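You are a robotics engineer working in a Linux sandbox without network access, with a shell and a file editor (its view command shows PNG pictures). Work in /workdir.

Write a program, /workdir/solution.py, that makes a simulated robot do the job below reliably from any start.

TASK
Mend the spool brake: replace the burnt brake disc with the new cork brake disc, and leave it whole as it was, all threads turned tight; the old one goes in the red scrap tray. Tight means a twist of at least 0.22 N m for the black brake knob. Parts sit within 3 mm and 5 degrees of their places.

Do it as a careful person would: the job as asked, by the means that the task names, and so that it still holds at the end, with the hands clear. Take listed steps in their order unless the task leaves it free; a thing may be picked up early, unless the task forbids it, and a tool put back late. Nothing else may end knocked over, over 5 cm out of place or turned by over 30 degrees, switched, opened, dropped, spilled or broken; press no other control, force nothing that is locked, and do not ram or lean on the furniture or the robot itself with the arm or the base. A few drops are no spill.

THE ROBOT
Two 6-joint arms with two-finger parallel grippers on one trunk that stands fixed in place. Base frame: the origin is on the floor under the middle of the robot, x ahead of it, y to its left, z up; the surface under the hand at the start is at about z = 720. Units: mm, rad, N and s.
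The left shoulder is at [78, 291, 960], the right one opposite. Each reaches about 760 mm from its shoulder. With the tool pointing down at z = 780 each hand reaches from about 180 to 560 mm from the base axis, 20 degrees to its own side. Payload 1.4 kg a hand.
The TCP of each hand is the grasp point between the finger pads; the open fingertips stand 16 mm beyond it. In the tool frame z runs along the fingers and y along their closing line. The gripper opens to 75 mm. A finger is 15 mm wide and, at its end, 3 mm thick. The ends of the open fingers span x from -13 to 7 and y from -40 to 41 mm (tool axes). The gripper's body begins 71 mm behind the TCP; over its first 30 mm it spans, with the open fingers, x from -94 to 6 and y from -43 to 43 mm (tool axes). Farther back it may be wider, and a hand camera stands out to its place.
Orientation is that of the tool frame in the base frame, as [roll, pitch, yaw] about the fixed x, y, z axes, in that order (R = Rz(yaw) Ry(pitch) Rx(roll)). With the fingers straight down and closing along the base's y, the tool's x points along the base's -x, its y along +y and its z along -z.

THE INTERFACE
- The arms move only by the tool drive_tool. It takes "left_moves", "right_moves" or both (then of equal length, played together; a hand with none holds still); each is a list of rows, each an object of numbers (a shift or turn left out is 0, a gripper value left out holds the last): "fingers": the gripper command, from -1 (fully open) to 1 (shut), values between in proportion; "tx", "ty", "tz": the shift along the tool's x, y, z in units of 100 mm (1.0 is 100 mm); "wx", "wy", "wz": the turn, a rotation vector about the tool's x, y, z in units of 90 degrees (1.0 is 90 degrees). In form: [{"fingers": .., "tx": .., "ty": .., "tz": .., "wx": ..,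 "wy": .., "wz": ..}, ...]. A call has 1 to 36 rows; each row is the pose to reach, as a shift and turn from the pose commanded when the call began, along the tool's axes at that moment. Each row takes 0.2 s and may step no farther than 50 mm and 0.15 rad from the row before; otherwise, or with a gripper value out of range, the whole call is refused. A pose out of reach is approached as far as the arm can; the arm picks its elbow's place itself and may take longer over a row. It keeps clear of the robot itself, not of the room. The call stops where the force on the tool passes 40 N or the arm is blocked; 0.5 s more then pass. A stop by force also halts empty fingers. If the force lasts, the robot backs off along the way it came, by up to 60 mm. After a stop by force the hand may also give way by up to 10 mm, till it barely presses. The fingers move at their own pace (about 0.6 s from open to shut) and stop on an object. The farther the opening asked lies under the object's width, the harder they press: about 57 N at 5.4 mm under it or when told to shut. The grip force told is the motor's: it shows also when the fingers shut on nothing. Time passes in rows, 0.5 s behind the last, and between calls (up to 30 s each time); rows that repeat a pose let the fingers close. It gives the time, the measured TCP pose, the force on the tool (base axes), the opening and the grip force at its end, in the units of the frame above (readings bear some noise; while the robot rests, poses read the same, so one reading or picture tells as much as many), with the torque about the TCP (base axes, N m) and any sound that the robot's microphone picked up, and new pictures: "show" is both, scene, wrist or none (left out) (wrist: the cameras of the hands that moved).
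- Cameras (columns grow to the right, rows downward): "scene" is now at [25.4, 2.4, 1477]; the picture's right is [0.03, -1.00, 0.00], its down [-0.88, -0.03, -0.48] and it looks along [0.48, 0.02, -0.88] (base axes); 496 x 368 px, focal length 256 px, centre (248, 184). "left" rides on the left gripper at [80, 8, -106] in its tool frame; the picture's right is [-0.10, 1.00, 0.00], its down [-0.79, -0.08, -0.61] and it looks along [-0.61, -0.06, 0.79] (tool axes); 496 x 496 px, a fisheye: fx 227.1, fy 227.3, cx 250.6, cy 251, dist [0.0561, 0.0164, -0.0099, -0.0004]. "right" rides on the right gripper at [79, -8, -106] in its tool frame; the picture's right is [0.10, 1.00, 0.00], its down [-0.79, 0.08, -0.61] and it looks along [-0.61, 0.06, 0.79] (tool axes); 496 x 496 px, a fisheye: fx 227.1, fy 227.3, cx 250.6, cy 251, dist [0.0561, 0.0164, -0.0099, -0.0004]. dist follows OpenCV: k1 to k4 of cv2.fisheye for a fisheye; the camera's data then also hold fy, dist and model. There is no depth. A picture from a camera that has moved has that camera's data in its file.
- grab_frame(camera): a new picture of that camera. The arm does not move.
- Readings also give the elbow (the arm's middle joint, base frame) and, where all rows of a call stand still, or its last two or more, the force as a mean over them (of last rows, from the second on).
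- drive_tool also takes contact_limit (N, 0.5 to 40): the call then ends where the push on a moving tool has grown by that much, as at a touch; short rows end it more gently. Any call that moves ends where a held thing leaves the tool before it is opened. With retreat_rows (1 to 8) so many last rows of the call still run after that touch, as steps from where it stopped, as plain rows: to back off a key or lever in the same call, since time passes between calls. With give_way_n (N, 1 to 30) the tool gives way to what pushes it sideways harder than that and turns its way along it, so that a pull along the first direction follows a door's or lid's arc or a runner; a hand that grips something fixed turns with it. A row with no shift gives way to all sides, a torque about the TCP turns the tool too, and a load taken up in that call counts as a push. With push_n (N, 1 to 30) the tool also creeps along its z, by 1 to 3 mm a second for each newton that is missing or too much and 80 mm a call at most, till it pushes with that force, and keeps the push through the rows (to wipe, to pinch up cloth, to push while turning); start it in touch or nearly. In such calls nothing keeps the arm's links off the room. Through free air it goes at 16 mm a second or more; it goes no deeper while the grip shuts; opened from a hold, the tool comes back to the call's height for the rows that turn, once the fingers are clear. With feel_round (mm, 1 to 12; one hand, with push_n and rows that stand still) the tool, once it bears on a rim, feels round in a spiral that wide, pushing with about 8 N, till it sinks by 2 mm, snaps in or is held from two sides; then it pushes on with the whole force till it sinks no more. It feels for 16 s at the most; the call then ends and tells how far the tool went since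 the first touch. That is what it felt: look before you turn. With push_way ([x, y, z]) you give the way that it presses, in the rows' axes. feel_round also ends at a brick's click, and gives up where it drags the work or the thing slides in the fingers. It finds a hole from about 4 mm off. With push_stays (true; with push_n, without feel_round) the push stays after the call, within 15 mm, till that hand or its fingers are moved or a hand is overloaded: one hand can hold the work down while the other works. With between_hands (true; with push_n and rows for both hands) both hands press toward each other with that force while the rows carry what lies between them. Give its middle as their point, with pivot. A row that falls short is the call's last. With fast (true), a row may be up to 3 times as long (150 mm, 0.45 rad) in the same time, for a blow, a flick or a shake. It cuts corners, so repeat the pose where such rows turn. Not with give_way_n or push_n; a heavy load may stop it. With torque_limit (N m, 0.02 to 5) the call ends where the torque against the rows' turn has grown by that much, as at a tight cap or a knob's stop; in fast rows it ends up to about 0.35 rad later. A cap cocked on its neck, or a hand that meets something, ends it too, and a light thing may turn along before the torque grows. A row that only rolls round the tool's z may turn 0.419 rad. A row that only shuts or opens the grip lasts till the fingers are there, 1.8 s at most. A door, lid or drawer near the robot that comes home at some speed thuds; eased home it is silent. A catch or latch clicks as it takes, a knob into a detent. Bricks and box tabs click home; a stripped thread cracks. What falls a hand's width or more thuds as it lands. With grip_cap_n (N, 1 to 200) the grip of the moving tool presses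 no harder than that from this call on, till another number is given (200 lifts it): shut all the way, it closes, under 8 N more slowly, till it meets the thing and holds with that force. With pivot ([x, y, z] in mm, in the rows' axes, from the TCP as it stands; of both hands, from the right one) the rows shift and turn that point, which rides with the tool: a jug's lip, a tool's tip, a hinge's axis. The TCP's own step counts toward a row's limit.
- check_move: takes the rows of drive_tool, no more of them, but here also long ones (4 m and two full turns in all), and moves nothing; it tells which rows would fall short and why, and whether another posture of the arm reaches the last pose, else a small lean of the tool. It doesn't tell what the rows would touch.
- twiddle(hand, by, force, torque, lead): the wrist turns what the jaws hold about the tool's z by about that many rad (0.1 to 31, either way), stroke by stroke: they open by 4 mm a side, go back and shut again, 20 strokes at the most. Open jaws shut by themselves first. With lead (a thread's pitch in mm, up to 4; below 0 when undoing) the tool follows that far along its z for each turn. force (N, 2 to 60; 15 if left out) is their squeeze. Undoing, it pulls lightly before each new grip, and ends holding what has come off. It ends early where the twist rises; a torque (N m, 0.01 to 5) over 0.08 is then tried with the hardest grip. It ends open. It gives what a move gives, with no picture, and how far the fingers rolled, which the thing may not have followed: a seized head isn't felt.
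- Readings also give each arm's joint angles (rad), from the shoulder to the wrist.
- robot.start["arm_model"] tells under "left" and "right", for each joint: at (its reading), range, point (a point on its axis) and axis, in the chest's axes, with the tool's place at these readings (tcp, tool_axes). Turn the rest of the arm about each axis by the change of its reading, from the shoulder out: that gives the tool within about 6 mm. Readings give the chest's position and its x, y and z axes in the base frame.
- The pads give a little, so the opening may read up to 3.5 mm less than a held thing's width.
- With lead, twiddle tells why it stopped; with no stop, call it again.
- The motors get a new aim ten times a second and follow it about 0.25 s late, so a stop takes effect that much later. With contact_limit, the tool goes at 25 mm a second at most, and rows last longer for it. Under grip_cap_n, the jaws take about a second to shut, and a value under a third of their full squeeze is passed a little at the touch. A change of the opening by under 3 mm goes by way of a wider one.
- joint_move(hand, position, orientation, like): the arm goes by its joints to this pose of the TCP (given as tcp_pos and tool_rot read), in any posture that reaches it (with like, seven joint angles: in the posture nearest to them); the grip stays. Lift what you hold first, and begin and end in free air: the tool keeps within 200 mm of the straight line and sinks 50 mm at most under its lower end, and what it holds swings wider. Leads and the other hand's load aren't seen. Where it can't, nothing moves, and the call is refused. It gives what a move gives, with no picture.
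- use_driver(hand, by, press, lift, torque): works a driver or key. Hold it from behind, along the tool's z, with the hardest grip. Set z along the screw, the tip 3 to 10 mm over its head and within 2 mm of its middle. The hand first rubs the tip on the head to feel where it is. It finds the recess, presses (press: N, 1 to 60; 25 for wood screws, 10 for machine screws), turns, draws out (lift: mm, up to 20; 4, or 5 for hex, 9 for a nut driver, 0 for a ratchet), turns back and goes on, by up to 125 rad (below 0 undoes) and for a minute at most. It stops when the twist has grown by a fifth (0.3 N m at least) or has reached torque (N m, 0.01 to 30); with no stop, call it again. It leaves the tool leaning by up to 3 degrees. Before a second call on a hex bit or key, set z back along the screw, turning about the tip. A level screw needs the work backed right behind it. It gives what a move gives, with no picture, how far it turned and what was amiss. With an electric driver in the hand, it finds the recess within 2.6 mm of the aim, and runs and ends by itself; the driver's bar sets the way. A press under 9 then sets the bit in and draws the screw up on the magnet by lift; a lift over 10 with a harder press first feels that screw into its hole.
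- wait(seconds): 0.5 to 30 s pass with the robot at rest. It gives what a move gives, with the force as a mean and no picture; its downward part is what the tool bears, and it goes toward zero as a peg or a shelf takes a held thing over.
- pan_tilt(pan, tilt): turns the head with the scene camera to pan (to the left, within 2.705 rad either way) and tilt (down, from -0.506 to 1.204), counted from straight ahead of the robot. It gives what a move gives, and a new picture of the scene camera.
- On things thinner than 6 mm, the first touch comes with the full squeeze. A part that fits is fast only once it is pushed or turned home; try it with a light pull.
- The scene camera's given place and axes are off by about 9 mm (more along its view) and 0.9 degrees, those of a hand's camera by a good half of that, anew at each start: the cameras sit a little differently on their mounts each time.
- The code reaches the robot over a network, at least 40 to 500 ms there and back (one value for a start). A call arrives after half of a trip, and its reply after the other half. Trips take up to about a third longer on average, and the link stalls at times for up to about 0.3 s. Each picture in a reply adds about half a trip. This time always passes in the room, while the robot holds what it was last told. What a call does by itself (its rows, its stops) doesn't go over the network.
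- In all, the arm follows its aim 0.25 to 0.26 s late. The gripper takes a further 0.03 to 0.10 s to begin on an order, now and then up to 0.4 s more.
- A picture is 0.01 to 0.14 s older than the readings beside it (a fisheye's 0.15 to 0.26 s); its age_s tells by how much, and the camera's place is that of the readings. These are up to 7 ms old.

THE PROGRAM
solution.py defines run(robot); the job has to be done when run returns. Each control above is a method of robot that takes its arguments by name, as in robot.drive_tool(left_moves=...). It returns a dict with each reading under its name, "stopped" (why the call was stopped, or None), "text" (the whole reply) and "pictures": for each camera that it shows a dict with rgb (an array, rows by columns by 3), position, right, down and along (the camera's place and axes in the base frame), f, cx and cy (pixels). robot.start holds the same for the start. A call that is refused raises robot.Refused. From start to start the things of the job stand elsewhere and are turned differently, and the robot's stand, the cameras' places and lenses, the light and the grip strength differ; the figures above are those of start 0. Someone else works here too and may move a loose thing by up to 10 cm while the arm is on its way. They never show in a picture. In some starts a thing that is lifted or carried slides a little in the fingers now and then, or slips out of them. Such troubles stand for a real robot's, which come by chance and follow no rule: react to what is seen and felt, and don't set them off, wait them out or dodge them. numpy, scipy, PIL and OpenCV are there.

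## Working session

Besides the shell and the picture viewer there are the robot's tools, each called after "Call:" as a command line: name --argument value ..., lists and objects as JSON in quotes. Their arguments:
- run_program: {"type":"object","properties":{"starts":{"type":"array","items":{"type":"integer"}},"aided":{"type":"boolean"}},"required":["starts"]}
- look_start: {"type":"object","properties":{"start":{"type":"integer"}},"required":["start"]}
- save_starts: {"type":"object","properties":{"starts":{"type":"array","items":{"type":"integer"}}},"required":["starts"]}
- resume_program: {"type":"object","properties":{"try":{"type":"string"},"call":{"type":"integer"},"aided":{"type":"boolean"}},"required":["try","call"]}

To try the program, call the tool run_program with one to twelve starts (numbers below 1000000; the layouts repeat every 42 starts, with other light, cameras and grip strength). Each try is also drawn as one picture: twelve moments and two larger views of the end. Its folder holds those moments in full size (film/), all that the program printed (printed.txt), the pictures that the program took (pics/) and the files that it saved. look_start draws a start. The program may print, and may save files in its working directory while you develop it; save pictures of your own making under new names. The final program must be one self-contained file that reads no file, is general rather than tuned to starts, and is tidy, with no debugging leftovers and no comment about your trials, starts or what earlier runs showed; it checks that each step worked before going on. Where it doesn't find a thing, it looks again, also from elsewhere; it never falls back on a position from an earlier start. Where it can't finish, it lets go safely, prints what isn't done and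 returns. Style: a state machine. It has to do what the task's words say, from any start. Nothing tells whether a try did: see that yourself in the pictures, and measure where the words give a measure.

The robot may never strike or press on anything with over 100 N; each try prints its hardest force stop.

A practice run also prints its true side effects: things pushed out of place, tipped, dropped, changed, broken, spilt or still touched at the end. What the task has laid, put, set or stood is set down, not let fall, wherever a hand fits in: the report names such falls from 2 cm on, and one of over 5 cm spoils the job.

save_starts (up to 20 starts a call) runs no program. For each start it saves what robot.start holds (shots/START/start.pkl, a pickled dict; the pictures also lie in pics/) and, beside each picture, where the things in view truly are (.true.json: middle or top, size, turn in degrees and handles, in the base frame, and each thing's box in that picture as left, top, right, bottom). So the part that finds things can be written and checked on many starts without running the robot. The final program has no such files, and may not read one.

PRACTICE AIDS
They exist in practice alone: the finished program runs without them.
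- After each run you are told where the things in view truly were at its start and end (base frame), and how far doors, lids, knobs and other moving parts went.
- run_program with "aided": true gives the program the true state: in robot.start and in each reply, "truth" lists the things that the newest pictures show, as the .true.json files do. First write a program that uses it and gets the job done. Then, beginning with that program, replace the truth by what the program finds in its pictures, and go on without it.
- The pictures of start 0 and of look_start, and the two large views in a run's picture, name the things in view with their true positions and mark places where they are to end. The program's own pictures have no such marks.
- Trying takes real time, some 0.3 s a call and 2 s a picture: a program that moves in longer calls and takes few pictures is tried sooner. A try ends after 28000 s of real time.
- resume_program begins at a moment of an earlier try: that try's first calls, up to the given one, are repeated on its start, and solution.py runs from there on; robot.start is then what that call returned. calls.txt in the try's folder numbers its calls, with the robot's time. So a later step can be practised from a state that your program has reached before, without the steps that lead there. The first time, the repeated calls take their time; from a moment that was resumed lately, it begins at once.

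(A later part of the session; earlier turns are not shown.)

```bash
cd /workdir; cat src/00* src/10* src/20* 2>/dev/null
```

```text
from collections import Counter, namedtuple

import cv2
import numpy as np
from scipy import ndimage
from scipy.optimize import least_squares
from scipy.spatial.transform import Rotation

UP = np.array([0.0, 0.0, 1.0])
DEG = np.pi / 180


class Trouble(Exception):
    """A step did not work."""


# ---------------------------------------------------------------- geometry

def turn(vector):
    return cv2.Rodrigues(np.asarray(vector, float))[0]


def turn_vector(matrix):
    return Rotation.from_matrix(matrix).as_rotvec()


def pose(position=(0, 0, 0), axes=None):
    frame = np.eye(4)
    frame[:3, 3] = position
    if axes is not None:
        frame[:3, :3] = axes
    return frame


def inverse(frame):
    return pose(-frame[:3, :3].T @ frame[:3, 3], frame[:3, :3].T)


def carry(frame, points):
    """Points given in a frame, expressed in that frame's parent."""
    return np.asarray(points, float) @ frame[:3, :3].T + frame[:3, 3]


def shifted(frame, shift):
    return pose(frame[:3, 3] + shift, frame[:3, :3])


def raised(frame, height):
    return shifted(frame, height * UP)


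def swung(frame, point, vector):
    """The frame turned by a rotation vector about a point."""
    axes = turn(vector)
    return pose(point + axes @ (frame[:3, 3] - point), axes @ frame[:3, :3])


def gap(a, b):
    """Distance and angle between two poses."""
    return (np.linalg.norm(a[:3, 3] - b[:3, 3]),
            np.linalg.norm(turn_vector(a[:3, :3].T @ b[:3, :3])))


def line(a, b, step=35.0, angle=0.11):
    """Evenly spaced poses from a (left out) to b."""
    distance, twist = gap(a, b)
    count = int(max(distance / step, twist / angle)) + 1
    vector = turn_vector(b[:3, :3] @ a[:3, :3].T)
    return [pose(a[:3, 3] + (b[:3, 3] - a[:3, 3]) * share, turn(vector * share) @ a[:3, :3])
            for share in np.arange(1, count + 1) / count]


def unit(vectors):
    return vectors / (np.linalg.norm(vectors, axis=-1, keepdims=True) + 1e-12)


def heading(angle):
    return np.array([np.cos(angle), np.sin(angle), 0.0])


def tool_axes(yaw, lean):
    """Fingers down and leaning forward along the heading, their closing line level."""
    return turn([0, 0, yaw]) @ turn([0, -lean, 0]) @ np.diag([-1.0, 1.0, -1.0])


def angle_about(axis, a, b):
    """The turn about an axis that takes one direction toward another."""
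    return np.arctan2(axis @ np.cross(a, b), a @ b - (a @ axis) * (b @ axis))


def levelled(frame, height):
    """The frame stood upright at a height."""
    return pose(np.r_[frame[:2, 3], height], turn(np.arctan2(frame[1, 0], frame[0, 0]) * UP))


def slant(frame):
    return np.arccos(min(frame[2, 2], 1.0))


class Kinematics:
    """An arm of a swivel, three parallel hinges and two wrist joints whose axes meet."""

    JOINTS = [0, 1, 3, 4, 5, 6]
    LEAST_ELBOW = 0.45

    def __init__(self, model, chest):
        self.home = np.array(model["at"])[self.JOINTS]
        self.limits = np.array(model["range"])[self.JOINTS] + [0.06, -0.06]
        self.limits[2, 0] = self.LEAST_ELBOW
        self.points = carry(chest, model["point"])[self.JOINTS]
        self.axes = unit(np.array(model["axis"])[self.JOINTS] @ chest[:3, :3].T)
        axes = Rotation.from_matrix(np.array(model["tool_axes"]).T).as_matrix()
        self.tool = chest @ pose(model["tcp"], axes)
        roll = self.axes[5]
        self.wrist = self.points[5] + roll * (roll @ (self.points[4] - self.points[5]))

    def reaches(self, target):
        """Whether all joints stay well within their ranges at this pose."""
        swivel, hinge, _, _, sway, roll = self.axes
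        base, shoulder, elbow, knuckle = self.points[:4]
        motion = target @ inverse(self.tool)
        around = angle_about(swivel, self.wrist - base, carry(motion, self.wrist) - base)
        motion = swung(motion, base, -around * swivel)
        pitch = angle_about(hinge, roll, motion[:3, :3] @ roll)
        span = carry(motion, self.wrist) - turn(pitch * hinge) @ (self.wrist - knuckle) - shoulder
        upper, lower = elbow - shoulder, knuckle - elbow
        cosine = ((span @ span - upper @ upper - lower @ lower)
                  / (2 * np.linalg.norm(upper) * np.linalg.norm(lower)))
        if abs(cosine) >= 1:
            return False
        bend = np.arccos(cosine) - angle_about(hinge, upper, lower)
        lift = angle_about(hinge, upper + turn(bend * hinge) @ lower, span)
        rest = turn(-pitch * hinge) @ motion[:3, :3]
        aside = angle_about(sway, roll, rest @ roll)
        twist = angle_about(roll, sway, turn(-aside * sway) @ rest @ sway)
        angles = self.home + [around, lift, bend, pitch - lift - bend, aside, twist]
        return bool(np.all((angles > self.limits[:, 0]) & (angles < self.limits[:, 1])))

    def bearing(self, point):
        return np.arctan2(point[1] - self.points[0, 1], point[0] - self.points[0, 0])

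# ---------------------------------------------------------------- pictures

class View:
    """A picture, with the pose of its camera as well as that is known."""

    def __init__(self, picture, frame=None):
        self.rgb = np.asarray(picture["rgb"], np.float32)
        self.focal = np.array([picture["f"], picture.get("fy", picture["f"])])
        self.centre = np.array([picture["cx"], picture["cy"]])
        self.dist = picture.get("dist")
        axes = np.array([picture["right"], picture["down"], picture["along"]]).T
        told = pose(picture["position"], Rotation.from_matrix(axes).as_matrix())
        self.frame = told if frame is None else frame
        self.bright = self.rgb.max(axis=2)
        self.hidden = np.zeros(self.bright.shape, np.uint8)
        if self.dist is not None:
            rows, columns = np.indices(self.bright.shape)
            self.hidden[np.hypot(columns - self.centre[0], rows - self.centre[1]) > 262] = 1
        pale = self.rgb[(self.rgb.min(axis=2) > 0.72 * self.bright)
                        & (self.bright > np.percentile(self.bright, 55))]
        self.white = np.median(pale, axis=0) if len(pale) else np.full(3, 160.0)

    def _spread(self, angle):
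        return 1 + sum(k * angle ** (2 * n + 2) for n, k in enumerate(self.dist))

    def project(self, points):
        """Pixels of points given in the camera's frame."""
        if self.dist is None:
            return points[..., :2] / np.maximum(points[..., 2:], 1.0) * self.focal + self.centre
        radius = np.hypot(points[..., 0], points[..., 1]) + 1e-9
        angle = np.minimum(np.arctan2(radius, points[..., 2]), 1.5)
        scale = angle * self._spread(angle) / radius
        return points[..., :2] * scale[..., None] * self.focal + self.centre

    def pixels(self, points):
        """Pixels of points given in the base frame."""
        return self.project(carry(inverse(self.frame), points))

    def sample(self, image, pixels, order=1, outside=0.0):
        return ndimage.map_coordinates(image, [pixels[..., 1], pixels[..., 0]],
                                       order=order, cval=outside)

    def shows(self, pixels):
        return self.sample(self.hidden, pixels, order=0, outside=1) == 0

    def hide(self, pixels):
        """Marks the hull of these pixels as covered."""
        hull = cv2.convexHull(np.int32(np.round(pixels)))
        cv2.fillConvexPoly(self.hidden, hull, 1)
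        cv2.polylines(self.hidden, [hull], True, 1, 4)

    def colours(self, pixels):
        """The colours at these pixels, balanced so that the table is white."""
        return np.stack([self.sample(self.rgb[..., k], pixels) for k in range(3)], -1) / self.white

    def redless(self):
        """An image that is dark where the picture is red."""
        return self.rgb[..., 1] - 0.6 * self.rgb[..., 0]

    def edges(self, image, pixels, normals, reach, floor):
        """The nearest edge along each normal, and whether there is one.

        An edge is a rise of a plain image, or any change of an image that has several layers."""
        steps = np.arange(-reach - 2, reach + 2.01, 0.5)
        across = normals[:, ::-1] * [-1, 1]
        spots = pixels[:, None] + steps[:, None] * normals[:, None]
        profiles = [sum(self.sample(layer, spots + side * across[:, None]) for side in (-1, 0, 1))
                    for layer in image.reshape(-1, *self.bright.shape)]
        slopes = ndimage.gaussian_filter1d(profiles, 1.5, order=1, mode="nearest") * 2 / 3
        slope = slopes[0] if len(slopes) == 1 else np.linalg.norm(slopes, axis=0)
        peak = (slope >= np.roll(slope, 1, 1)) & (slope > np.roll(slope, -1, 1)) & (slope > floor)
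        peak[:, :4] = peak[:, -4:] = False
        best = np.where(peak, slope * np.exp(-0.5 * (steps / reach) ** 2), -1).argmax(1)
        best = np.clip(best, 1, len(steps) - 2)
        index = np.arange(len(pixels))
        before, at, after = (slope[index, best + k] for k in (-1, 0, 1))
        fine = np.clip(0.5 * (before - after) / np.minimum(before - 2 * at + after, -1e-9), -1, 1)
        return pixels + (steps[best] + 0.5 * fine)[:, None] * normals, peak[index, best]

    def normals(self, points, along, outward):
        """Pixels of edge points (camera frame) and the edges' outward normals in the picture."""
        pixels = self.project(points)
        normals = unit(self.project(points + 0.1 * along) - pixels)[:, ::-1] * [-1, 1]
        side = ((self.project(points + 0.1 * outward) - pixels) * normals).sum(1)
        return pixels, normals * np.where(side < 0, -1, 1)[:, None]


class Plan:
    """A picture redrawn as a map of the level plane at a height, its colours balanced."""

    def __init__(self, view, middle, half, height, cell):
        self.cell = cell
        steps = np.arange(-half, half + cell / 2, cell)
        x, y = np.meshgrid(middle[0] + steps, middle[1] + steps, indexing="ij")
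        self.points = np.stack([x, y, np.full_like(x, height)], -1)
        pixels = view.pixels(self.points)
        self.seen = view.shows(pixels)
        self.rgb = view.colours(pixels)

    def mask(self, colour):
        return colour(self.rgb) & self.seen


def shares(rgb):
    """Red, and green and blue as shares of it."""
    red = rgb[..., 0] + 0.01
    return red, rgb[..., 1] / red, rgb[..., 2] / red


def is_orange(rgb):
    red, green, blue = shares(rgb)
    return (red > 0.5) & (green > 0.52) & (green < 0.8) & (blue < 0.47)


def is_red(rgb):
    red, green, blue = shares(rgb)
    return (red > 0.18) & (green < 0.6) & (blue < 0.6) & (green < blue + 0.16)


def is_wood(rgb):
    red, green, blue = shares(rgb)
    return (red > 0.3) & (green > 0.66) & (green < 0.92) & (blue > 0.42) & (blue < 0.78)


def is_cork(rgb):
    red, green, blue = shares(rgb)
    return (red > 0.3) & (green > 0.6) & (green < 0.92) & (blue > 0.35) & (blue < 0.78)


def is_pale(rgb):
    return (rgb.min(-1) > 0.55) & (rgb.min(-1) > 0.85 * rgb.max(-1))


def is_dark(rgb):
    red, green, blue = shares(rgb)
    return (rgb.max(-1) < 0.62) & (green > 0.65) & (blue > 0.5) & (blue < 1.45)


def nudge(change):
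    return pose(change[:3], turn(change[3:]))


def robust_fit(misfit, start, spread, tolerance):
    """Parameters that make the misfit (pixels) small; spread is how far each may stray from 0."""
    values = np.array(start, float)
    for _ in range(8):
        residual = misfit(values)
        jacobian = np.array([(misfit(values + 1e-3 * step) - residual) / 1e-3
                             for step in np.diag(spread)]).T
        weight = 1 / (1 + (residual / tolerance) ** 2) / (0.6 * tolerance) ** 2
        normal = jacobian.T @ (jacobian * weight[:, None]) + np.eye(len(values))
        step = np.linalg.solve(normal, jacobian.T @ (weight * residual) + values / spread)
        values -= step * spread
        if np.abs(step).max() < 1e-3:
            break
    return values


# ---------------------------------------------------------------- the fingers in a hand's camera

# Corners of a finger's outline in tool axes, y counted outward from its pad.
FINGER = np.array([[5.58, 2.74, 16.3], [5.52, 7.54, -10.34], [6.03, 24.33, -52.0],
                   [4.94, 0.29, 17.17], [-7.02, -0.26, 14.92], [-46.08, 1.91, -28.7]])
FINGER_EDGES = [(0, 1, 8, 1), (1, 2, 14, 1), (4, 5, 12, -1), (3, 4, 3, -1), (3, 0, 1, 0)]
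FINGERTIP = np.array([-1.0, 0.0, 16.0])


def finger_corners(corners, width, side):
    return (corners + [0, width / 2, 0]) * [1, side, 1]


def finger_outline(width):
    points, along, outward = [], [], []
    for side in (-1, 1):
        corners = finger_corners(FINGER, width, side)
        for first, last, count, way in FINGER_EDGES:
            for share in np.arange(1, count + 1) / (count + 1):
                points.append(corners[first] + share * (corners[last] - corners[first]))
                along.append(unit(corners[last] - corners[first]))
                outward.append([0, side * way, way == 0])
    return np.array(points), np.array(along), np.array(outward, float)


def fit_mount(views, mount, width):
    """The camera's true place on the hand, from the outline of the open fingers."""
    points, along, outward = finger_outline(width)
    spread = np.array([4.5, 4.5, 4.5, 0.006, 0.006, 0.006])
    change = np.zeros(6)
    for reach in (24, 12, 6, 3, 3):
        to_camera = inverse(mount @ nudge(change))
        axes = to_camera[:3, :3].T
        found = []
        for view in views:
            pixels, normals = view.normals(carry(to_camera, points), along @ axes, outward @ axes)
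            spots, good = view.edges(view.bright, pixels, normals, reach, 6)
            good &= view.sample(view.bright, spots - 2 * normals) < 90
            found.append((spots, normals, good))

        def misfit(values):
            pixels = views[0].project(carry(inverse(mount @ nudge(values)), points))
            return np.concatenate([((pixels - spots) * normals).sum(1)[good]
                                   for spots, normals, good in found])

        change = robust_fit(misfit, change, spread, max(0.5, reach / 5))
    share = np.sum(np.abs(misfit(change)) < 0.6) / (len(points) * len(views))
    return mount @ nudge(change), share


def hide_fingers(view, mount, width):
    """Marks what the hand itself covers in its camera's picture."""
    to_camera = inverse(mount)
    root = np.array([[8, 30, -72.0], [-70, 0, -58.0], [-30, 26, -72.0]])
    shapes = [np.array([[x, y, -66.0] for x in (-90, -20, 10) for y in (-65, 0, 65)]
                       + [[x, y, -130.0] for x in (-60, 0) for y in (-45, 45)])]
    for side in (-1, 1):
        corners = finger_corners(np.vstack([FINGER, root]), width, side)
        pad = finger_corners(np.array([[5.5, 0, -10.0], [5.5, 0, -60.0]]), width, side)
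        shapes.append(np.vstack([corners[[0, 1, 3, 4, 5]], pad[:1]]))
        shapes.append(np.vstack([corners[[1, 2, 5, 6, 7, 8]], pad]))
    for shape in shapes:
        view.hide(view.project(carry(to_camera, shape)))


def hand_points(opening):
    """Points that span the fingers, the gripper's body and the camera, in tool axes."""
    finger = np.array([[7, 1, 18.5], [-7, 1, 17], [6, 8, -10], [-25, 6, -10], [6, 17, -32],
                       [-48, 10, -30], [6, 26, -55], [-70, 12, -58]])
    body = [[x, y, -71] for x in (-94, -44, 6) for y in (-55, -20, 20, 55)]
    camera = [[x, y, z] for x in (40, 66, 94) for y in (-22, 0, 22) for z in (-96, -118)]
    return np.vstack([finger_corners(finger, opening, side) for side in (-1, 1)] + [body, camera])
```

```bash
cd /workdir; cat src/30* src/40* src/45*
```

```text
# ---------------------------------------------------------------- finding the stand

TABLE = 720.0
PLATE_HALF, PLATE_HEIGHT, PLATE_BEVEL = 70.3, 12.0, 2.0
SPINDLE_TOP = 81.0


def slab_outline(eye, half, height, bevel, count=15):
    """Silhouette of a rectangular slab with rounded edges, seen from a point of its frame."""
    points, along, outward = [], [], []
    for side in range(4):
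        normal, tangent = heading(side * np.pi / 2), heading((side + 1) * np.pi / 2)
        depth, length = half[side % 2], half[1 - side % 2] - 10
        core = normal * (depth - bevel) + UP * (bevel if eye @ normal > depth else height - bevel)
        out = unit(np.cross(tangent, core - eye))
        out *= np.sign(out @ normal)
        points.append(core + bevel * out + np.linspace(-length, length, count)[:, None] * tangent)
        along.append(np.tile(tangent, (count, 1)))
        outward.append(np.tile(out, (count, 1)))
    return np.vstack(points), np.vstack(along), np.vstack(outward)


def fit_slab(view, frame, shape, image, floor, reaches):
    """A slab's pose in the camera's frame, and how many outline points on each side bear it out.

    The guess may be well off sideways, as the hand's pose and the slab's place both are unsure."""
    guess = inverse(view.frame) @ frame
    spread = np.array([15, 15, 8, 0.05, 0.05, 0.1])
    change = np.zeros(6)
    for reach in reaches:
        seen = guess @ nudge(change)
        points, along, outward = slab_outline(inverse(seen)[:3, 3], *shape)
        axes = seen[:3, :3].T
        pixels, normals = view.normals(carry(seen, points), along @ axes, outward @ axes)
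        spots, good = view.edges(image, pixels, normals, reach, floor)
        good &= view.shows(spots + 2 * normals) & view.shows(spots - 2 * normals)
        good &= view.sample(view.bright, spots + 3 * normals) > 0.4 * np.median(view.bright)

        def misfit(values):
            pixels = view.project(carry(guess @ nudge(values), points))
            return ((pixels - spots) * normals).sum(1)[good]

        change = robust_fit(misfit, change, spread, max(0.5, reach / 5))
    good[good] = np.abs(misfit(change)) < 0.8
    return guess @ nudge(change), good.reshape(4, -1).sum(1)


def fit_stand(view, frame, reaches=(24, 12, 6, 3, 3)):
    """The stand's pose in the camera's frame, or None."""
    shape = ((PLATE_HALF, PLATE_HALF), PLATE_HEIGHT, PLATE_BEVEL)
    seen, support = fit_slab(view, frame, shape, view.rgb[..., 2] - view.rgb[..., 0], 7, reaches)
    return seen if support.sum() >= 24 and np.sort(support)[1] >= 4 else None



# ---------------------------------------------------------------- the round parts

PAD = np.array([1.5, 0.0, 13.0])
LOBES = 8
SPOKES = np.array([heading(angle) for angle in np.arange(64) * np.pi / 32])


class Part:
    """A stack of cylinders (radius, bottom, top), and what is known of its whereabouts."""

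    def __init__(self, name, cylinders, colour, seat, width, low, crease=None, wave=0.0):
        self.name, self.cylinders, self.colour = name, cylinders, colour
        self.seat = seat        # height of its underside over the table when fitted
        self.width = width      # where the fingers hold it
        self.low = low          # height of the fingertips over its underside
        self.crease = crease    # height at which its bright top gives way to its darker wall
        self.wave = wave        # how far the lobes of its top cylinder stand out
        self.radius, _, self.brim = max(cylinders)
        self.height = cylinders[-1][2]
        self.base, self.local = None, None
        self.missing = True

    @property
    def frame(self):
        """Pose of the middle of its underside."""
        return self.local if self.base is None else self.base.frame @ self.local

    def put(self, base, frame):
        """Notes where it is, and what it goes with: the stand, the tray, a hand or None."""
        self.base, self.missing = base, False
        self.local = frame if base is None else inverse(base.frame) @ frame

    def lose(self):
        """Notes that it has to be looked for, starting from where it last was."""
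        self.put(None, levelled(self.frame, TABLE))
        self.missing = True

    @property
    def squeeze(self):
        """An opening that holds it with full force, yet catches nothing else if it slips out."""
        return self.width - 11

    def hold(self, lean):
        """Its best pose in a hand that leans so far."""
        axes = tool_axes(0, lean)
        pad_height = ((PAD - hand_points(0)[:2]) @ axes[2]).max()
        return inverse(pose((self.low + pad_height) * UP - axes @ PAD, axes))

    def wall(self, cylinder, points):
        """The cylinder's radius in the direction of these points."""
        wave = self.wave if cylinder is self.cylinders[-1] else 0.0
        return cylinder[0] + wave * np.cos(LOBES * np.arctan2(points[..., 1], points[..., 0]))

    def covers(self, eye, points):
        """Whether the part lies on the lines of sight through these points of its frame."""
        rays = (points - eye) / (points - eye)[:, 2:]
        hit = np.zeros(len(points), bool)
        for cylinder in self.cylinders:
            passing = eye + (np.linspace(*cylinder[1:], 13)[:, None, None] - eye[2]) * rays
            hit |= (np.linalg.norm(passing[..., :2], axis=-1) < self.wall(cylinder, passing)).any(0)
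        return hit

    def rims(self):
        """Points on the cylinders' rims, and the outward direction at each."""
        rings = np.array([self.wall(cylinder, SPOKES)[:, None] * SPOKES + height * UP
                          for cylinder in self.cylinders for height in cylinder[1:]])
        along = np.roll(rings, -1, 1) - np.roll(rings, 1, 1)
        return rings.reshape(-1, 3), unit(np.cross(along, UP)).reshape(-1, 3)

    def face(self):
        """Points on its widest face."""
        return (self.radius - 5) * SPOKES + self.brim * UP

    def outline(self, eye):
        """The edge points that show from a point of the part's frame.

        With them come their outward directions, and which of them lie on the crease."""
        points, outward = self.rims()
        shown = ~self.covers(eye, points + 0.3 * outward)
        crease = np.zeros(len(points), bool)
        if self.crease is not None:
            sight = unit(eye - points)
            crease = ~shown & (points[:, 2] == self.height) & ((outward * sight).sum(1) > 0.25)
            points[crease, 2] = self.crease
        shown |= crease
        return points[shown], outward[shown], crease[shown]

    def contrast(self, view):
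        """An image in which the part's edges stand out."""
        return view.redless() if self.colour is is_red else ndimage.grey_opening(view.bright, 5)

    def shows(self, view, pixels):
        """Whether nothing stands in front of the part at these pixels."""
        return view.shows(pixels)

    def hide(self, view):
        """Marks what the part covers in a picture."""
        for points in self.rims()[0].reshape(len(self.cylinders), -1, 3):
            view.hide(view.pixels(carry(self.frame, points)))


class CorkDisc(Part):
    """It has nearly the colour of the peg board, so its hole and every kind of edge are used."""

    def outline(self, eye):
        points, outward, crease = super().outline(eye)
        spokes = SPOKES[::2]
        return (np.vstack([points, 9 * spokes + self.height * UP]), np.vstack([outward, -spokes]),
                np.r_[crease, np.zeros(len(spokes), bool)])

    def contrast(self, view):
        red, green, blue = 100 * np.log(view.rgb + 8).transpose(2, 0, 1)
        return np.array([red, 2 * (green - red), blue - red])

    def shows(self, view, pixels):
        grey = np.uint8(is_dark(view.rgb / view.white) & (view.rgb[..., 2] > 0.7 * view.bright))
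        solid = cv2.dilate(cv2.erode(grey, np.ones((21, 21))), np.ones((25, 25)))
        return view.shows(pixels) & (view.sample(solid, pixels, order=0) == 0)


def grasp(frame, yaw, hold):
    """The hand's pose that goes with a part's pose and hold, seen from a heading."""
    tilt = turn(unit(np.cross(UP, frame[:3, 2])) * slant(frame))
    return pose(frame[:3, 3], tilt @ turn(yaw * UP)) @ inverse(hold)


def placed(frame, change):
    """A part's pose after a shift and a tilt, and then a spin about its axis."""
    return frame @ nudge(np.r_[change[:5], 0]) @ pose(axes=turn(change[5] * UP))


def fit_outline(view, part, guess, spin, spread, reaches):
    """The change to a guessed pose (camera frame) that fits best, and the share of edges that fit."""
    image = part.contrast(view)
    shade = -100 * np.log(view.bright + 8)
    change = np.r_[np.zeros(5), spin]
    for reach in reaches:
        seen = placed(guess, change)
        points, outward, crease = part.outline(inverse(seen)[:3, 3])
        axes = seen[:3, :3].T
        pixels, normals = view.normals(carry(seen, points), np.cross(UP, outward) @ axes, outward @ axes)
        spots, good = view.edges(image, pixels, normals, reach, 3)
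        spots[crease], good[crease] = view.edges(shade, pixels[crease], normals[crease], reach, 3)
        shown = part.shows(view, np.array([pixels + 2 * normals, pixels - 2 * normals])).all(0)
        good &= shown

        def misfit(values):
            pixels = view.project(carry(placed(guess, values), points))
            return ((pixels - spots) * normals).sum(1)[good]

        change = robust_fit(misfit, change, np.r_[spread, 1 if part.wave else 1e-3], max(0.8, reach / 5))
    fitting = np.sum(1 / (1 + (misfit(change) / 1.3) ** 4))
    return change, fitting / max(shown.sum(), 0.5 * len(points))


def fit_part(view, part, frame, spread, reaches=(10, 6, 3, 3)):
    """A part's pose, and how well the picture bears it out (0 to 1).

    Spread is how far the guess may be off along the part's three axes and about the two level ones."""
    guess = inverse(view.frame) @ frame
    spins = np.array([0, -1, 1] if part.wave else [0]) * 2 * np.pi / (3 * LOBES)
    change, fitting = max((fit_outline(view, part, guess, spin, spread, reaches) for spin in spins),
                          key=lambda fit: fit[1])
    frame = placed(frame, np.r_[change[:5], 0])
    face = view.pixels(carry(frame, part.face()))
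    shown = part.shows(view, face)
    coloured = np.sum(part.colour(view.colours(face)) & shown) / max(shown.sum(), 16)
    return frame, fitting * min(1.0, 1.5 * coloured)


def part_candidates(view, part, middle, half, count=4):
    """Likely places of a part that stands upright within a square, at the height of its middle."""
    plan = Plan(view, middle, half + part.radius, middle[2] + part.brim, 2.0)
    smooth = ndimage.gaussian_filter(plan.rgb, (0.8, 0.8, 0))
    slope_x, slope_y = np.gradient(np.log(smooth + 0.1), axis=(0, 1))
    inside = ndimage.binary_erosion(plan.seen, iterations=2)
    coloured = plan.mask(part.colour).astype(float)
    rim, face = 0.0, 0.0
    for angle in np.arange(24) * np.pi / 12:
        cos, sin = np.cos(angle), np.sin(angle)
        across = np.linalg.norm(slope_x * cos + slope_y * sin, axis=-1)
        along = np.linalg.norm(slope_y * cos - slope_x * sin, axis=-1)
        edge = np.clip((across - 2 * along) / 0.08, 0, 1) * inside
        spoke = np.array([cos, sin]) / plan.cell
        rim = rim + np.roll(edge, np.int32(np.round(-spoke * part.radius)), (0, 1))
        face = face + np.roll(coloured, np.int32(np.round(-spoke * (part.radius - 5))), (0, 1))
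    score = ndimage.gaussian_filter(rim * face, 0.7)
    score[np.abs(plan.points[..., :2] - middle[:2]).max(-1) > half] = 0
    peaks = (score == ndimage.maximum_filter(score, 9)) & (score > 50)
    return plan.points[peaks][np.argsort(-score[peaks])[:count]] - part.brim * UP


# ---------------------------------------------------------------- the table and what is on it

MIDDLE = np.array([450.0, 0.0, TABLE])
CLUTTER_HEIGHT = 70.0


class Slab:
    """A flat, rectangular thing of one colour: the stand's plate, the tray or the peg board."""

    def __init__(self, name, half, face, height, colour, hollow=0.0):
        self.name, self.half, self.colour = name, np.array(half), colour
        self.face = face        # height of the surface on which a part would lie
        self.height = height
        self.hollow = hollow    # radius within which other things cover it
        self.frame = None

    def beyond(self, points, frame=None):
        """How far points lie outside its outline."""
        local = carry(inverse(self.frame if frame is None else frame), points)
        return (np.abs(local[..., :2]) - self.half).max(-1)

    def hide(self, view):
        edge = np.linspace(-1, 1, 5)
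        box = np.array([[x, y, z] for x in edge for y in edge for z in (0, 1)])
        view.hide(view.pixels(carry(self.frame, box * np.r_[self.half + 8, self.height])))

    def find(self, view, middle, half, level=15.0):
        """Its likeliest pose within a square, or None; its outline shows at about that level."""
        cell, span = 4.0, np.linalg.norm(self.half) + 16
        plan = Plan(view, middle, half + span, TABLE + level, cell)
        coloured = np.float32(plan.mask(self.colour))
        votes = coloured - plan.mask(is_pale)
        steps = cell * np.arange(-int(span / cell), int(span / cell) + 1)
        offsets = np.stack(np.meshgrid(steps, steps, [0], indexing="ij"), -1)[:, :, 0]
        clear = np.linalg.norm(offsets, axis=-1) >= self.hollow
        best, found = 0.42, None
        for yaw in np.arange(0, 90 if self.half[0] == self.half[1] else 180, 5) * DEG:
            beyond = self.beyond(offsets, pose(axes=turn(yaw * UP)))
            inner, outer = (beyond < 0) & (beyond > -25) & clear, (beyond >= 0) & (beyond < 16)
            score = (cv2.filter2D(votes, -1, np.float32(inner / inner.sum()), borderType=0)
                     - cv2.filter2D(coloured, -1, np.float32(outer / outer.sum()), borderType=0))
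            score[np.abs(plan.points[..., :2] - middle[:2]).max(-1) > half] = 0
            if score.max() > best:
                best = score.max()
                x, y, _ = plan.points.reshape(-1, 3)[score.argmax()]
                found = pose([x, y, TABLE], turn(yaw * UP))
        return found


def bare_table(plan, stand):
    """The even, pale surface that joins on to the stand."""
    shade = np.log(ndimage.gaussian_filter(plan.rgb, (1, 1, 0)) + 0.05)
    slope = np.abs(np.gradient(shade, plan.cell, axis=(0, 1)))
    even = np.hypot(*slope).max(-1) < 0.005
    regions, _ = ndimage.label(ndimage.binary_opening(even & plan.mask(is_pale), iterations=2))
    joined = np.unique(regions[(stand.beyond(plan.points) < 45) & (regions > 0)])
    bare = np.isin(regions, joined)
    return ndimage.binary_dilation(bare, iterations=2, mask=plan.mask(is_pale))


class Bench:
    """What is known of the table and of the things on it."""

    def __init__(self):
        self.stand = Slab("stand", (PLATE_HALF, PLATE_HALF), PLATE_HEIGHT, 15, is_orange, 50)
        self.tray = Slab("scrap tray", (65, 80), 4, 30, is_red)
        self.board = Slab("peg board", (85, 135), 12, 30, is_wood)
        self.knob = Part("knob", [(14.3, 0.3, 12), (21, 11.8, 23.5)], is_dark, 72, 42, 6, 23.5, 1.0)
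        self.bush = Part("bush", [(16, 0, 12)], is_red, 60, 32, 3.5)
        self.hub = Part("hub", [(45.7, 0, 4), (25, 4, 36)], is_dark, 24, 49, 12)
        self.burnt = Part("burnt disc", [(28.15, 0, 6)], is_dark, 18, 56, -3.5)
        self.cork = CorkDisc("cork disc", [(28, 0, 6)], is_cork, 18, 56, -3.5, 5.8)
        self.parts = [self.knob, self.bush, self.hub, self.burnt, self.cork]
        self.plan = self.bare = self.clutter = None

    @property
    def slabs(self):
        return [slab for slab in (self.stand, self.tray, self.board) if slab.frame is not None]

    def survey(self, view):
        """Charts the table from a picture of the head's camera."""
        for slab in (self.stand, self.tray, self.board):
            slab.frame = slab.find(view, MIDDLE, 450)
            if slab.frame is None:
                raise Trouble(f"the {slab.name} is not in sight")
        seen = fit_stand(view, self.stand.frame, (3, 2, 2))
        if seen is not None:
            self.stand.frame[:3, :3] = levelled(view.frame @ seen, TABLE)[:3, :3]
        self.plan = Plan(view, MIDDLE, 560, TABLE, 4.0)
        self.bare = bare_table(self.plan, self.stand)
        self.clutter = self.plan.seen & ~self.plan.mask(is_pale)
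        for slab in self.slabs:
            self.clutter &= slab.beyond(self.plan.points) > 24

    def seat(self, part):
        return raised(self.stand.frame, part.seat)

    def on_axis(self, frame):
        return np.linalg.norm(frame[:2, 3] - self.stand.frame[:2, 3]) < 5

    def is_parked(self, part):
        return part.base is None and self.stand.beyond(part.frame[:3, 3]) > 0

    def apart(self, point):
        """How far each cell of the chart lies from a point, seen from above."""
        return np.linalg.norm(self.plan.points[..., :2] - point[:2], axis=-1)

    def others(self, part):
        """The parts whose places are known, but for this one."""
        return [other for other in self.parts if other is not part and not other.missing]

    def heights(self, part):
        """The top of everything but this part, widened a little."""
        heights = np.where(self.clutter, TABLE + CLUTTER_HEIGHT, TABLE)
        for slab in self.slabs:
            heights[slab.beyond(self.plan.points) < 0] = TABLE + slab.height
        heights[self.tray.beyond(self.plan.points) < -6] = TABLE + self.tray.face
        heights[self.apart(self.stand.frame[:3, 3]) < 8] = TABLE + SPINDLE_TOP
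        for other in self.others(part):
            apart = self.apart(other.frame[:3, 3])
            for radius, _, top in other.cylinders:
                heights[apart < radius] = np.maximum(heights[apart < radius], other.frame[2, 3] + top)
        return ndimage.maximum_filter(heights, 5)

    def depths(self, heights, points):
        """How deep points lie under these heights."""
        cells = np.round((points[:, :2] - self.plan.points[0, 0, :2]) / self.plan.cell)
        return heights[tuple(np.int32(cells).clip(0, len(heights) - 1).T)] - points[:, 2]

    def spots(self, part, kept=()):
        """Places on the bare table with room for a part, each with its cost.

        Places (part, pose) that are kept for others cost much."""
        free = self.bare.copy()
        for slab in self.slabs:
            free &= slab.beyond(self.plan.points) > 6
        for other in self.others(part):
            free &= self.apart(other.frame[:3, 3]) > other.radius + 12
        spare = ndimage.distance_transform_edt(free) * self.plan.cell - 0.6 * part.radius - 19
        cost = 0.04 * self.apart(self.stand.frame[:3, 3]) + 0.6 * np.maximum(16 - spare, 0)
        for other, frame in kept:
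            cost[self.apart(frame[:3, 3]) < other.radius + part.radius + 30] += 40
        cost[spare < 0] = np.inf
        spots = []
        while len(spots) < 20 and cost.min() < np.inf:
            point = self.plan.points.reshape(-1, 3)[cost.argmin()]
            spots.append((cost.min(), pose(point)))
            cost[self.apart(point) < 30] = np.inf
        return spots

    def is_free(self, view, point, part):
        """Whether a close view shows bare table there; if not, the place is struck off."""
        for thing in self.slabs + self.others(part):
            thing.hide(view)
        plan = Plan(view, point, part.radius, TABLE, 3.0)
        inside = np.linalg.norm(plan.points - point, axis=-1) < part.radius
        tinted = plan.mask(lambda rgb: rgb.min(-1) < 0.7 * rgb.max(-1))
        if np.sum(tinted & inside) < 12:
            return True
        self.bare &= self.apart(point) > part.radius
        return False

    def surface(self, point):
        """Height of the surface on which a part would lie there."""
        return TABLE + max([slab.face for slab in self.slabs if slab.beyond(point) < 0], default=0)
```

```bash
cd /workdir; cat src/50* src/60* 
```

```text
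# ---------------------------------------------------------------- an arm with its hand

OPEN = 75.0
PLATFORM_FRONT, PLATFORM_SIDE, PLATFORM_TOP = 174.0, 445.0, 856.0


class Hand:
    """Its poses are true ones: the readings, corrected by what its camera last saw."""

    def __init__(self, robot, side):
        self.robot, self.side = robot, side
        start = robot.start
        chest = pose(start["chest position"],
                     Rotation.from_matrix(np.array(start["chest axes"]).T).as_matrix())
        self.arm = Kinematics(start["arm_model"][side], chest)
        self.take(start)
        self.command = self.reading
        self.offset, self.tilt, self.corrected = np.zeros(3), np.eye(3), False
        self.open_views = [View(start["pictures"][side])]
        self.mount = inverse(self.reading) @ self.open_views[0].frame
        self.told_mount, self.calibrated = self.mount, False

    def take(self, reply):
        self.reply = reply
        axes = Rotation.from_euler("xyz", reply[self.side + "_tool_rot"]).as_matrix()
        self.reading = pose(reply[self.side + "_tcp_pos"], axes)
        self.width = reply[self.side + "_width"]
        self.force = np.array(reply[self.side + "_ft_force"])
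        self.moment = np.array(reply[self.side + "_moment"])

    def as_true(self, frame):
        return pose(frame[:3, 3] + self.offset, self.tilt @ frame[:3, :3])

    def as_read(self, frame):
        return pose(frame[:3, 3] - self.offset, self.tilt.T @ frame[:3, :3])

    @property
    def frame(self):
        return self.as_true(self.reading)

    @property
    def aim(self):
        return self.as_true(self.command)

    def correct(self, camera):
        """Takes in the camera's true pose."""
        true = camera @ inverse(self.mount)
        self.offset = true[:3, 3] - self.reading[:3, 3]
        self.tilt = true[:3, :3] @ self.reading[:3, :3].T
        self.corrected = True

    def bearing(self, frame):
        return self.arm.bearing(frame[:3, 3])

    def platform_depth(self, frame):
        """How far the hand would have to rise to be clear of the robot's own platform."""
        points = carry(self.as_read(frame), hand_points(OPEN))
        over = (points[:, 0] < PLATFORM_FRONT) & (np.abs(points[:, 1]) < PLATFORM_SIDE)
        return np.max(PLATFORM_TOP - points[over, 2], initial=-np.inf)

    def is_blind(self, frame, point):
        """Whether the platform would hide a point from its camera."""
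        camera, point = (self.as_read(frame) @ self.mount)[:3, 3], point - self.offset
        share = max(camera[2] - PLATFORM_TOP, 0) / max(camera[2] - point[2], 1)
        return camera[0] + share * (point[0] - camera[0]) < PLATFORM_FRONT

    def strain(self, frame):
        """The cost of having little reach to spare, there and well above; without reach it is infinite."""
        if self.platform_depth(frame) <= 0 and self.arm.reaches(self.as_read(frame)):
            higher = raised(frame, max(30, TABLE + 140 - frame[2, 3]))
            for spare, cost in ((28, 0.0), (16, 3.0), (5, 12.0)):
                if self.arm.reaches(self.as_read(shifted(higher, spare * heading(self.bearing(frame))))):
                    return cost
        return np.inf

    def distance(self, point):
        return np.linalg.norm(point[:2] - self.arm.points[0, :2])

    def high_pose(self, bearing, radius, height=990.0, lean=0.2):
        """A pose well over the table, in a direction from the shoulder."""
        point = np.r_[self.arm.points[0, :2], height] + radius * heading(bearing)
        return self.as_true(pose(point, tool_axes(bearing, lean)))

    def porch(self, frame):
        """The pose by which it comes from its rest to a place over the table, and goes back."""
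        return self.high_pose(self.bearing(frame), np.clip(self.distance(frame[:3, 3]), 270, 340))

    def rest_pose(self):
        return self.high_pose(0.8 if self.side == "left" else -0.8, 275)

    def lookout(self, point):
        """A pose from which its camera overlooks a place."""
        radius = np.clip(self.distance(point) + 20, 270, 400)
        return self.high_pose(np.clip(self.arm.bearing(point), -1.2, 1.2), radius, 900.0, 0.0)

    def steer(self, target):
        """The aim that makes up for the soft arm's present lag."""
        lag = self.aim[:3, 3] - self.frame[:3, 3]
        sag = turn_vector(self.aim[:3, :3] @ self.frame[:3, :3].T)
        return pose(target[:3, 3] + lag.clip(-14, 14), turn(sag.clip(-0.1, 0.1)) @ target[:3, :3])

    def run(self, steps, **options):
        """Plays (pose as read, opening or None) pairs; tells why it stopped, if it did."""
        for first in range(0, len(steps), 36):
            batch, rows = steps[first:first + 36], []
            for frame, opening in batch:
                step = inverse(self.command) @ frame
                values = np.r_[step[:3, 3] / 100, turn_vector(step[:3, :3]) / (90 * DEG)]
                rows.append(dict(zip(("tx", "ty", "tz", "wx", "wy", "wz"), values.tolist())))
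                if opening is not None:
                    rows[-1]["fingers"] = float(1 - 2 * opening / OPEN)
            try:
                self.take(self.robot.drive_tool(**{self.side + "_moves": rows}, **options))
            except self.robot.Refused as refusal:
                raise Trouble(f"a move was refused: {refusal}") from refusal
            self.command = batch[-1][0]
            if self.reply["stopped"] or "out of reach" in self.reply["text"]:
                self.command = self.reading
                return self.reply["stopped"] or "the arm fell short"
        return None

    def go(self, *stations, step=35.0, opening=None, **options):
        """Moves in straight lines and comes to rest."""
        frames, last = [], self.aim
        for station in stations:
            frames += line(last, station, step) + [station]
            last = station
        stopped = self.run([(self.as_read(frame), opening) for frame in frames + [last]], **options)
        if stopped:
            raise Trouble(stopped)

    def view(self):
        picture = self.reply["pictures"][self.side]
        if not self.calibrated and self.width > OPEN - 1:
            self.open_views.append(View(picture))
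            mount, share = fit_mount(self.open_views[-3:], self.told_mount, OPEN)
            if share > 0.5:
                self.mount, self.calibrated = mount, share > 0.75
        view = View(picture, self.frame @ self.mount)
        hide_fingers(view, self.mount, self.width)
        return view

    def look(self, *stations, **options):
        self.go(*stations, show="wrist", **options)
        return self.view()


# ---------------------------------------------------------------- choosing hands and postures

LEANS = np.array([-32, -26, -20, -14, -8, 0, 7, 13, 19, 25, 30, 35]) * DEG
VEERS = np.array([0, -12, 12, -25, 25, -40, 40, -55, 55, -70, 70]) * DEG
EASY_LEAN = 11 * DEG
SWING = 45 * DEG            # the hand turns the knob from this far on one side to the other

Posture = namedtuple("Posture", "cost frame yaw")
Route = namedtuple("Route", "cost hand hold take give")


def cheapest(options):
    return min((option for option in options if option is not None and option.cost < np.inf),
               key=lambda option: option.cost, default=None)


class Planner:
    """Weighs the ways of handling one part: the hand should lean little and touch nothing."""

    def __init__(self, bench, part):
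        self.bench, self.part = bench, part
        self.heights = bench.heights(part)
        self.points = hand_points(OPEN)

    def intrusion(self, frame):
        """The cost of what the hand would touch or come close to."""
        depths = self.bench.depths(self.heights, carry(frame, self.points))
        tips = 3 * (depths - max(3 - self.part.low, 0))
        return 0.5 * np.maximum(np.where(self.points[:, 2] > 0, tips, depths + 8), 0).sum()

    def posture(self, hand, hold, places):
        """The best of these (cost, pose) places and a heading there, or None."""
        options = []
        for cost, frame in places:
            swing = SWING if self.part is self.bench.knob and self.bench.on_axis(frame) else 0.0
            for veer in VEERS:
                yaw = hand.bearing(frame) + veer
                grasps = [grasp(frame, yaw + side, hold) for side in {-swing, 0.0, swing}]
                rim = frame[:3, 3] - [self.part.radius, 0, 0]
                price = (cost + 0.1 * abs(veer) / DEG + max(map(self.intrusion, grasps))
                         + 15 * hand.is_blind(grasp(frame, yaw, hold), rim))
                options.append((Posture(price, frame, yaw), grasps))
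        best = None
        for posture, grasps in sorted(options, key=lambda option: option[0].cost):
            if best and posture.cost >= best.cost:
                break
            best = cheapest([best, posture._replace(cost=posture.cost + max(map(hand.strain, grasps)))])
        return best

    def route(self, hands, source, places):
        """The best way to take the part and set it down at one of the places, or None."""
        best, least = None, min((cost for cost, _ in places), default=0)
        for lean in sorted(LEANS, key=lambda lean: abs(lean - EASY_LEAN)):
            hold, cost = self.part.hold(lean), 0.35 * abs(lean - EASY_LEAN) / DEG + 4 * (lean > 32 * DEG)
            for hand in hands:
                take = self.posture(hand, hold, [(cost, source)])
                if take is None or best and take.cost + least >= best.cost:
                    continue
                give = self.posture(hand, hold, places)
                if give is not None:
                    best = cheapest([best, Route(take.cost + give.cost, hand, hold, take, give)])
        return best

    def relays(self, hands, places):
        """Spots on the table from which the part can be taken on to one of the places."""
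        onward = [(cost, frame, self.route(hands, frame, places))
                  for cost, frame in self.bench.spots(self.part)]
        return [(cost + route.cost, frame) for cost, frame, route in onward if route]

    def safe_level(self, hand, start, goal, hold):
        """The lowest height at which the hand, with what it holds, can pass between two poses."""
        points = self.points
        if hold is not None:
            rims = self.part.rims()[0][::4]
            points = np.vstack([points, carry(hold, rims), carry(hold, rims / 2), hold[:3, 3]])
        return max(frame[2, 3] + max(self.bench.depths(self.heights, carry(frame, points)).max() + 18,
                                     hand.platform_depth(frame) + 10)
                   for frame in [start] + line(start, goal, 10.0, 0.06))
```

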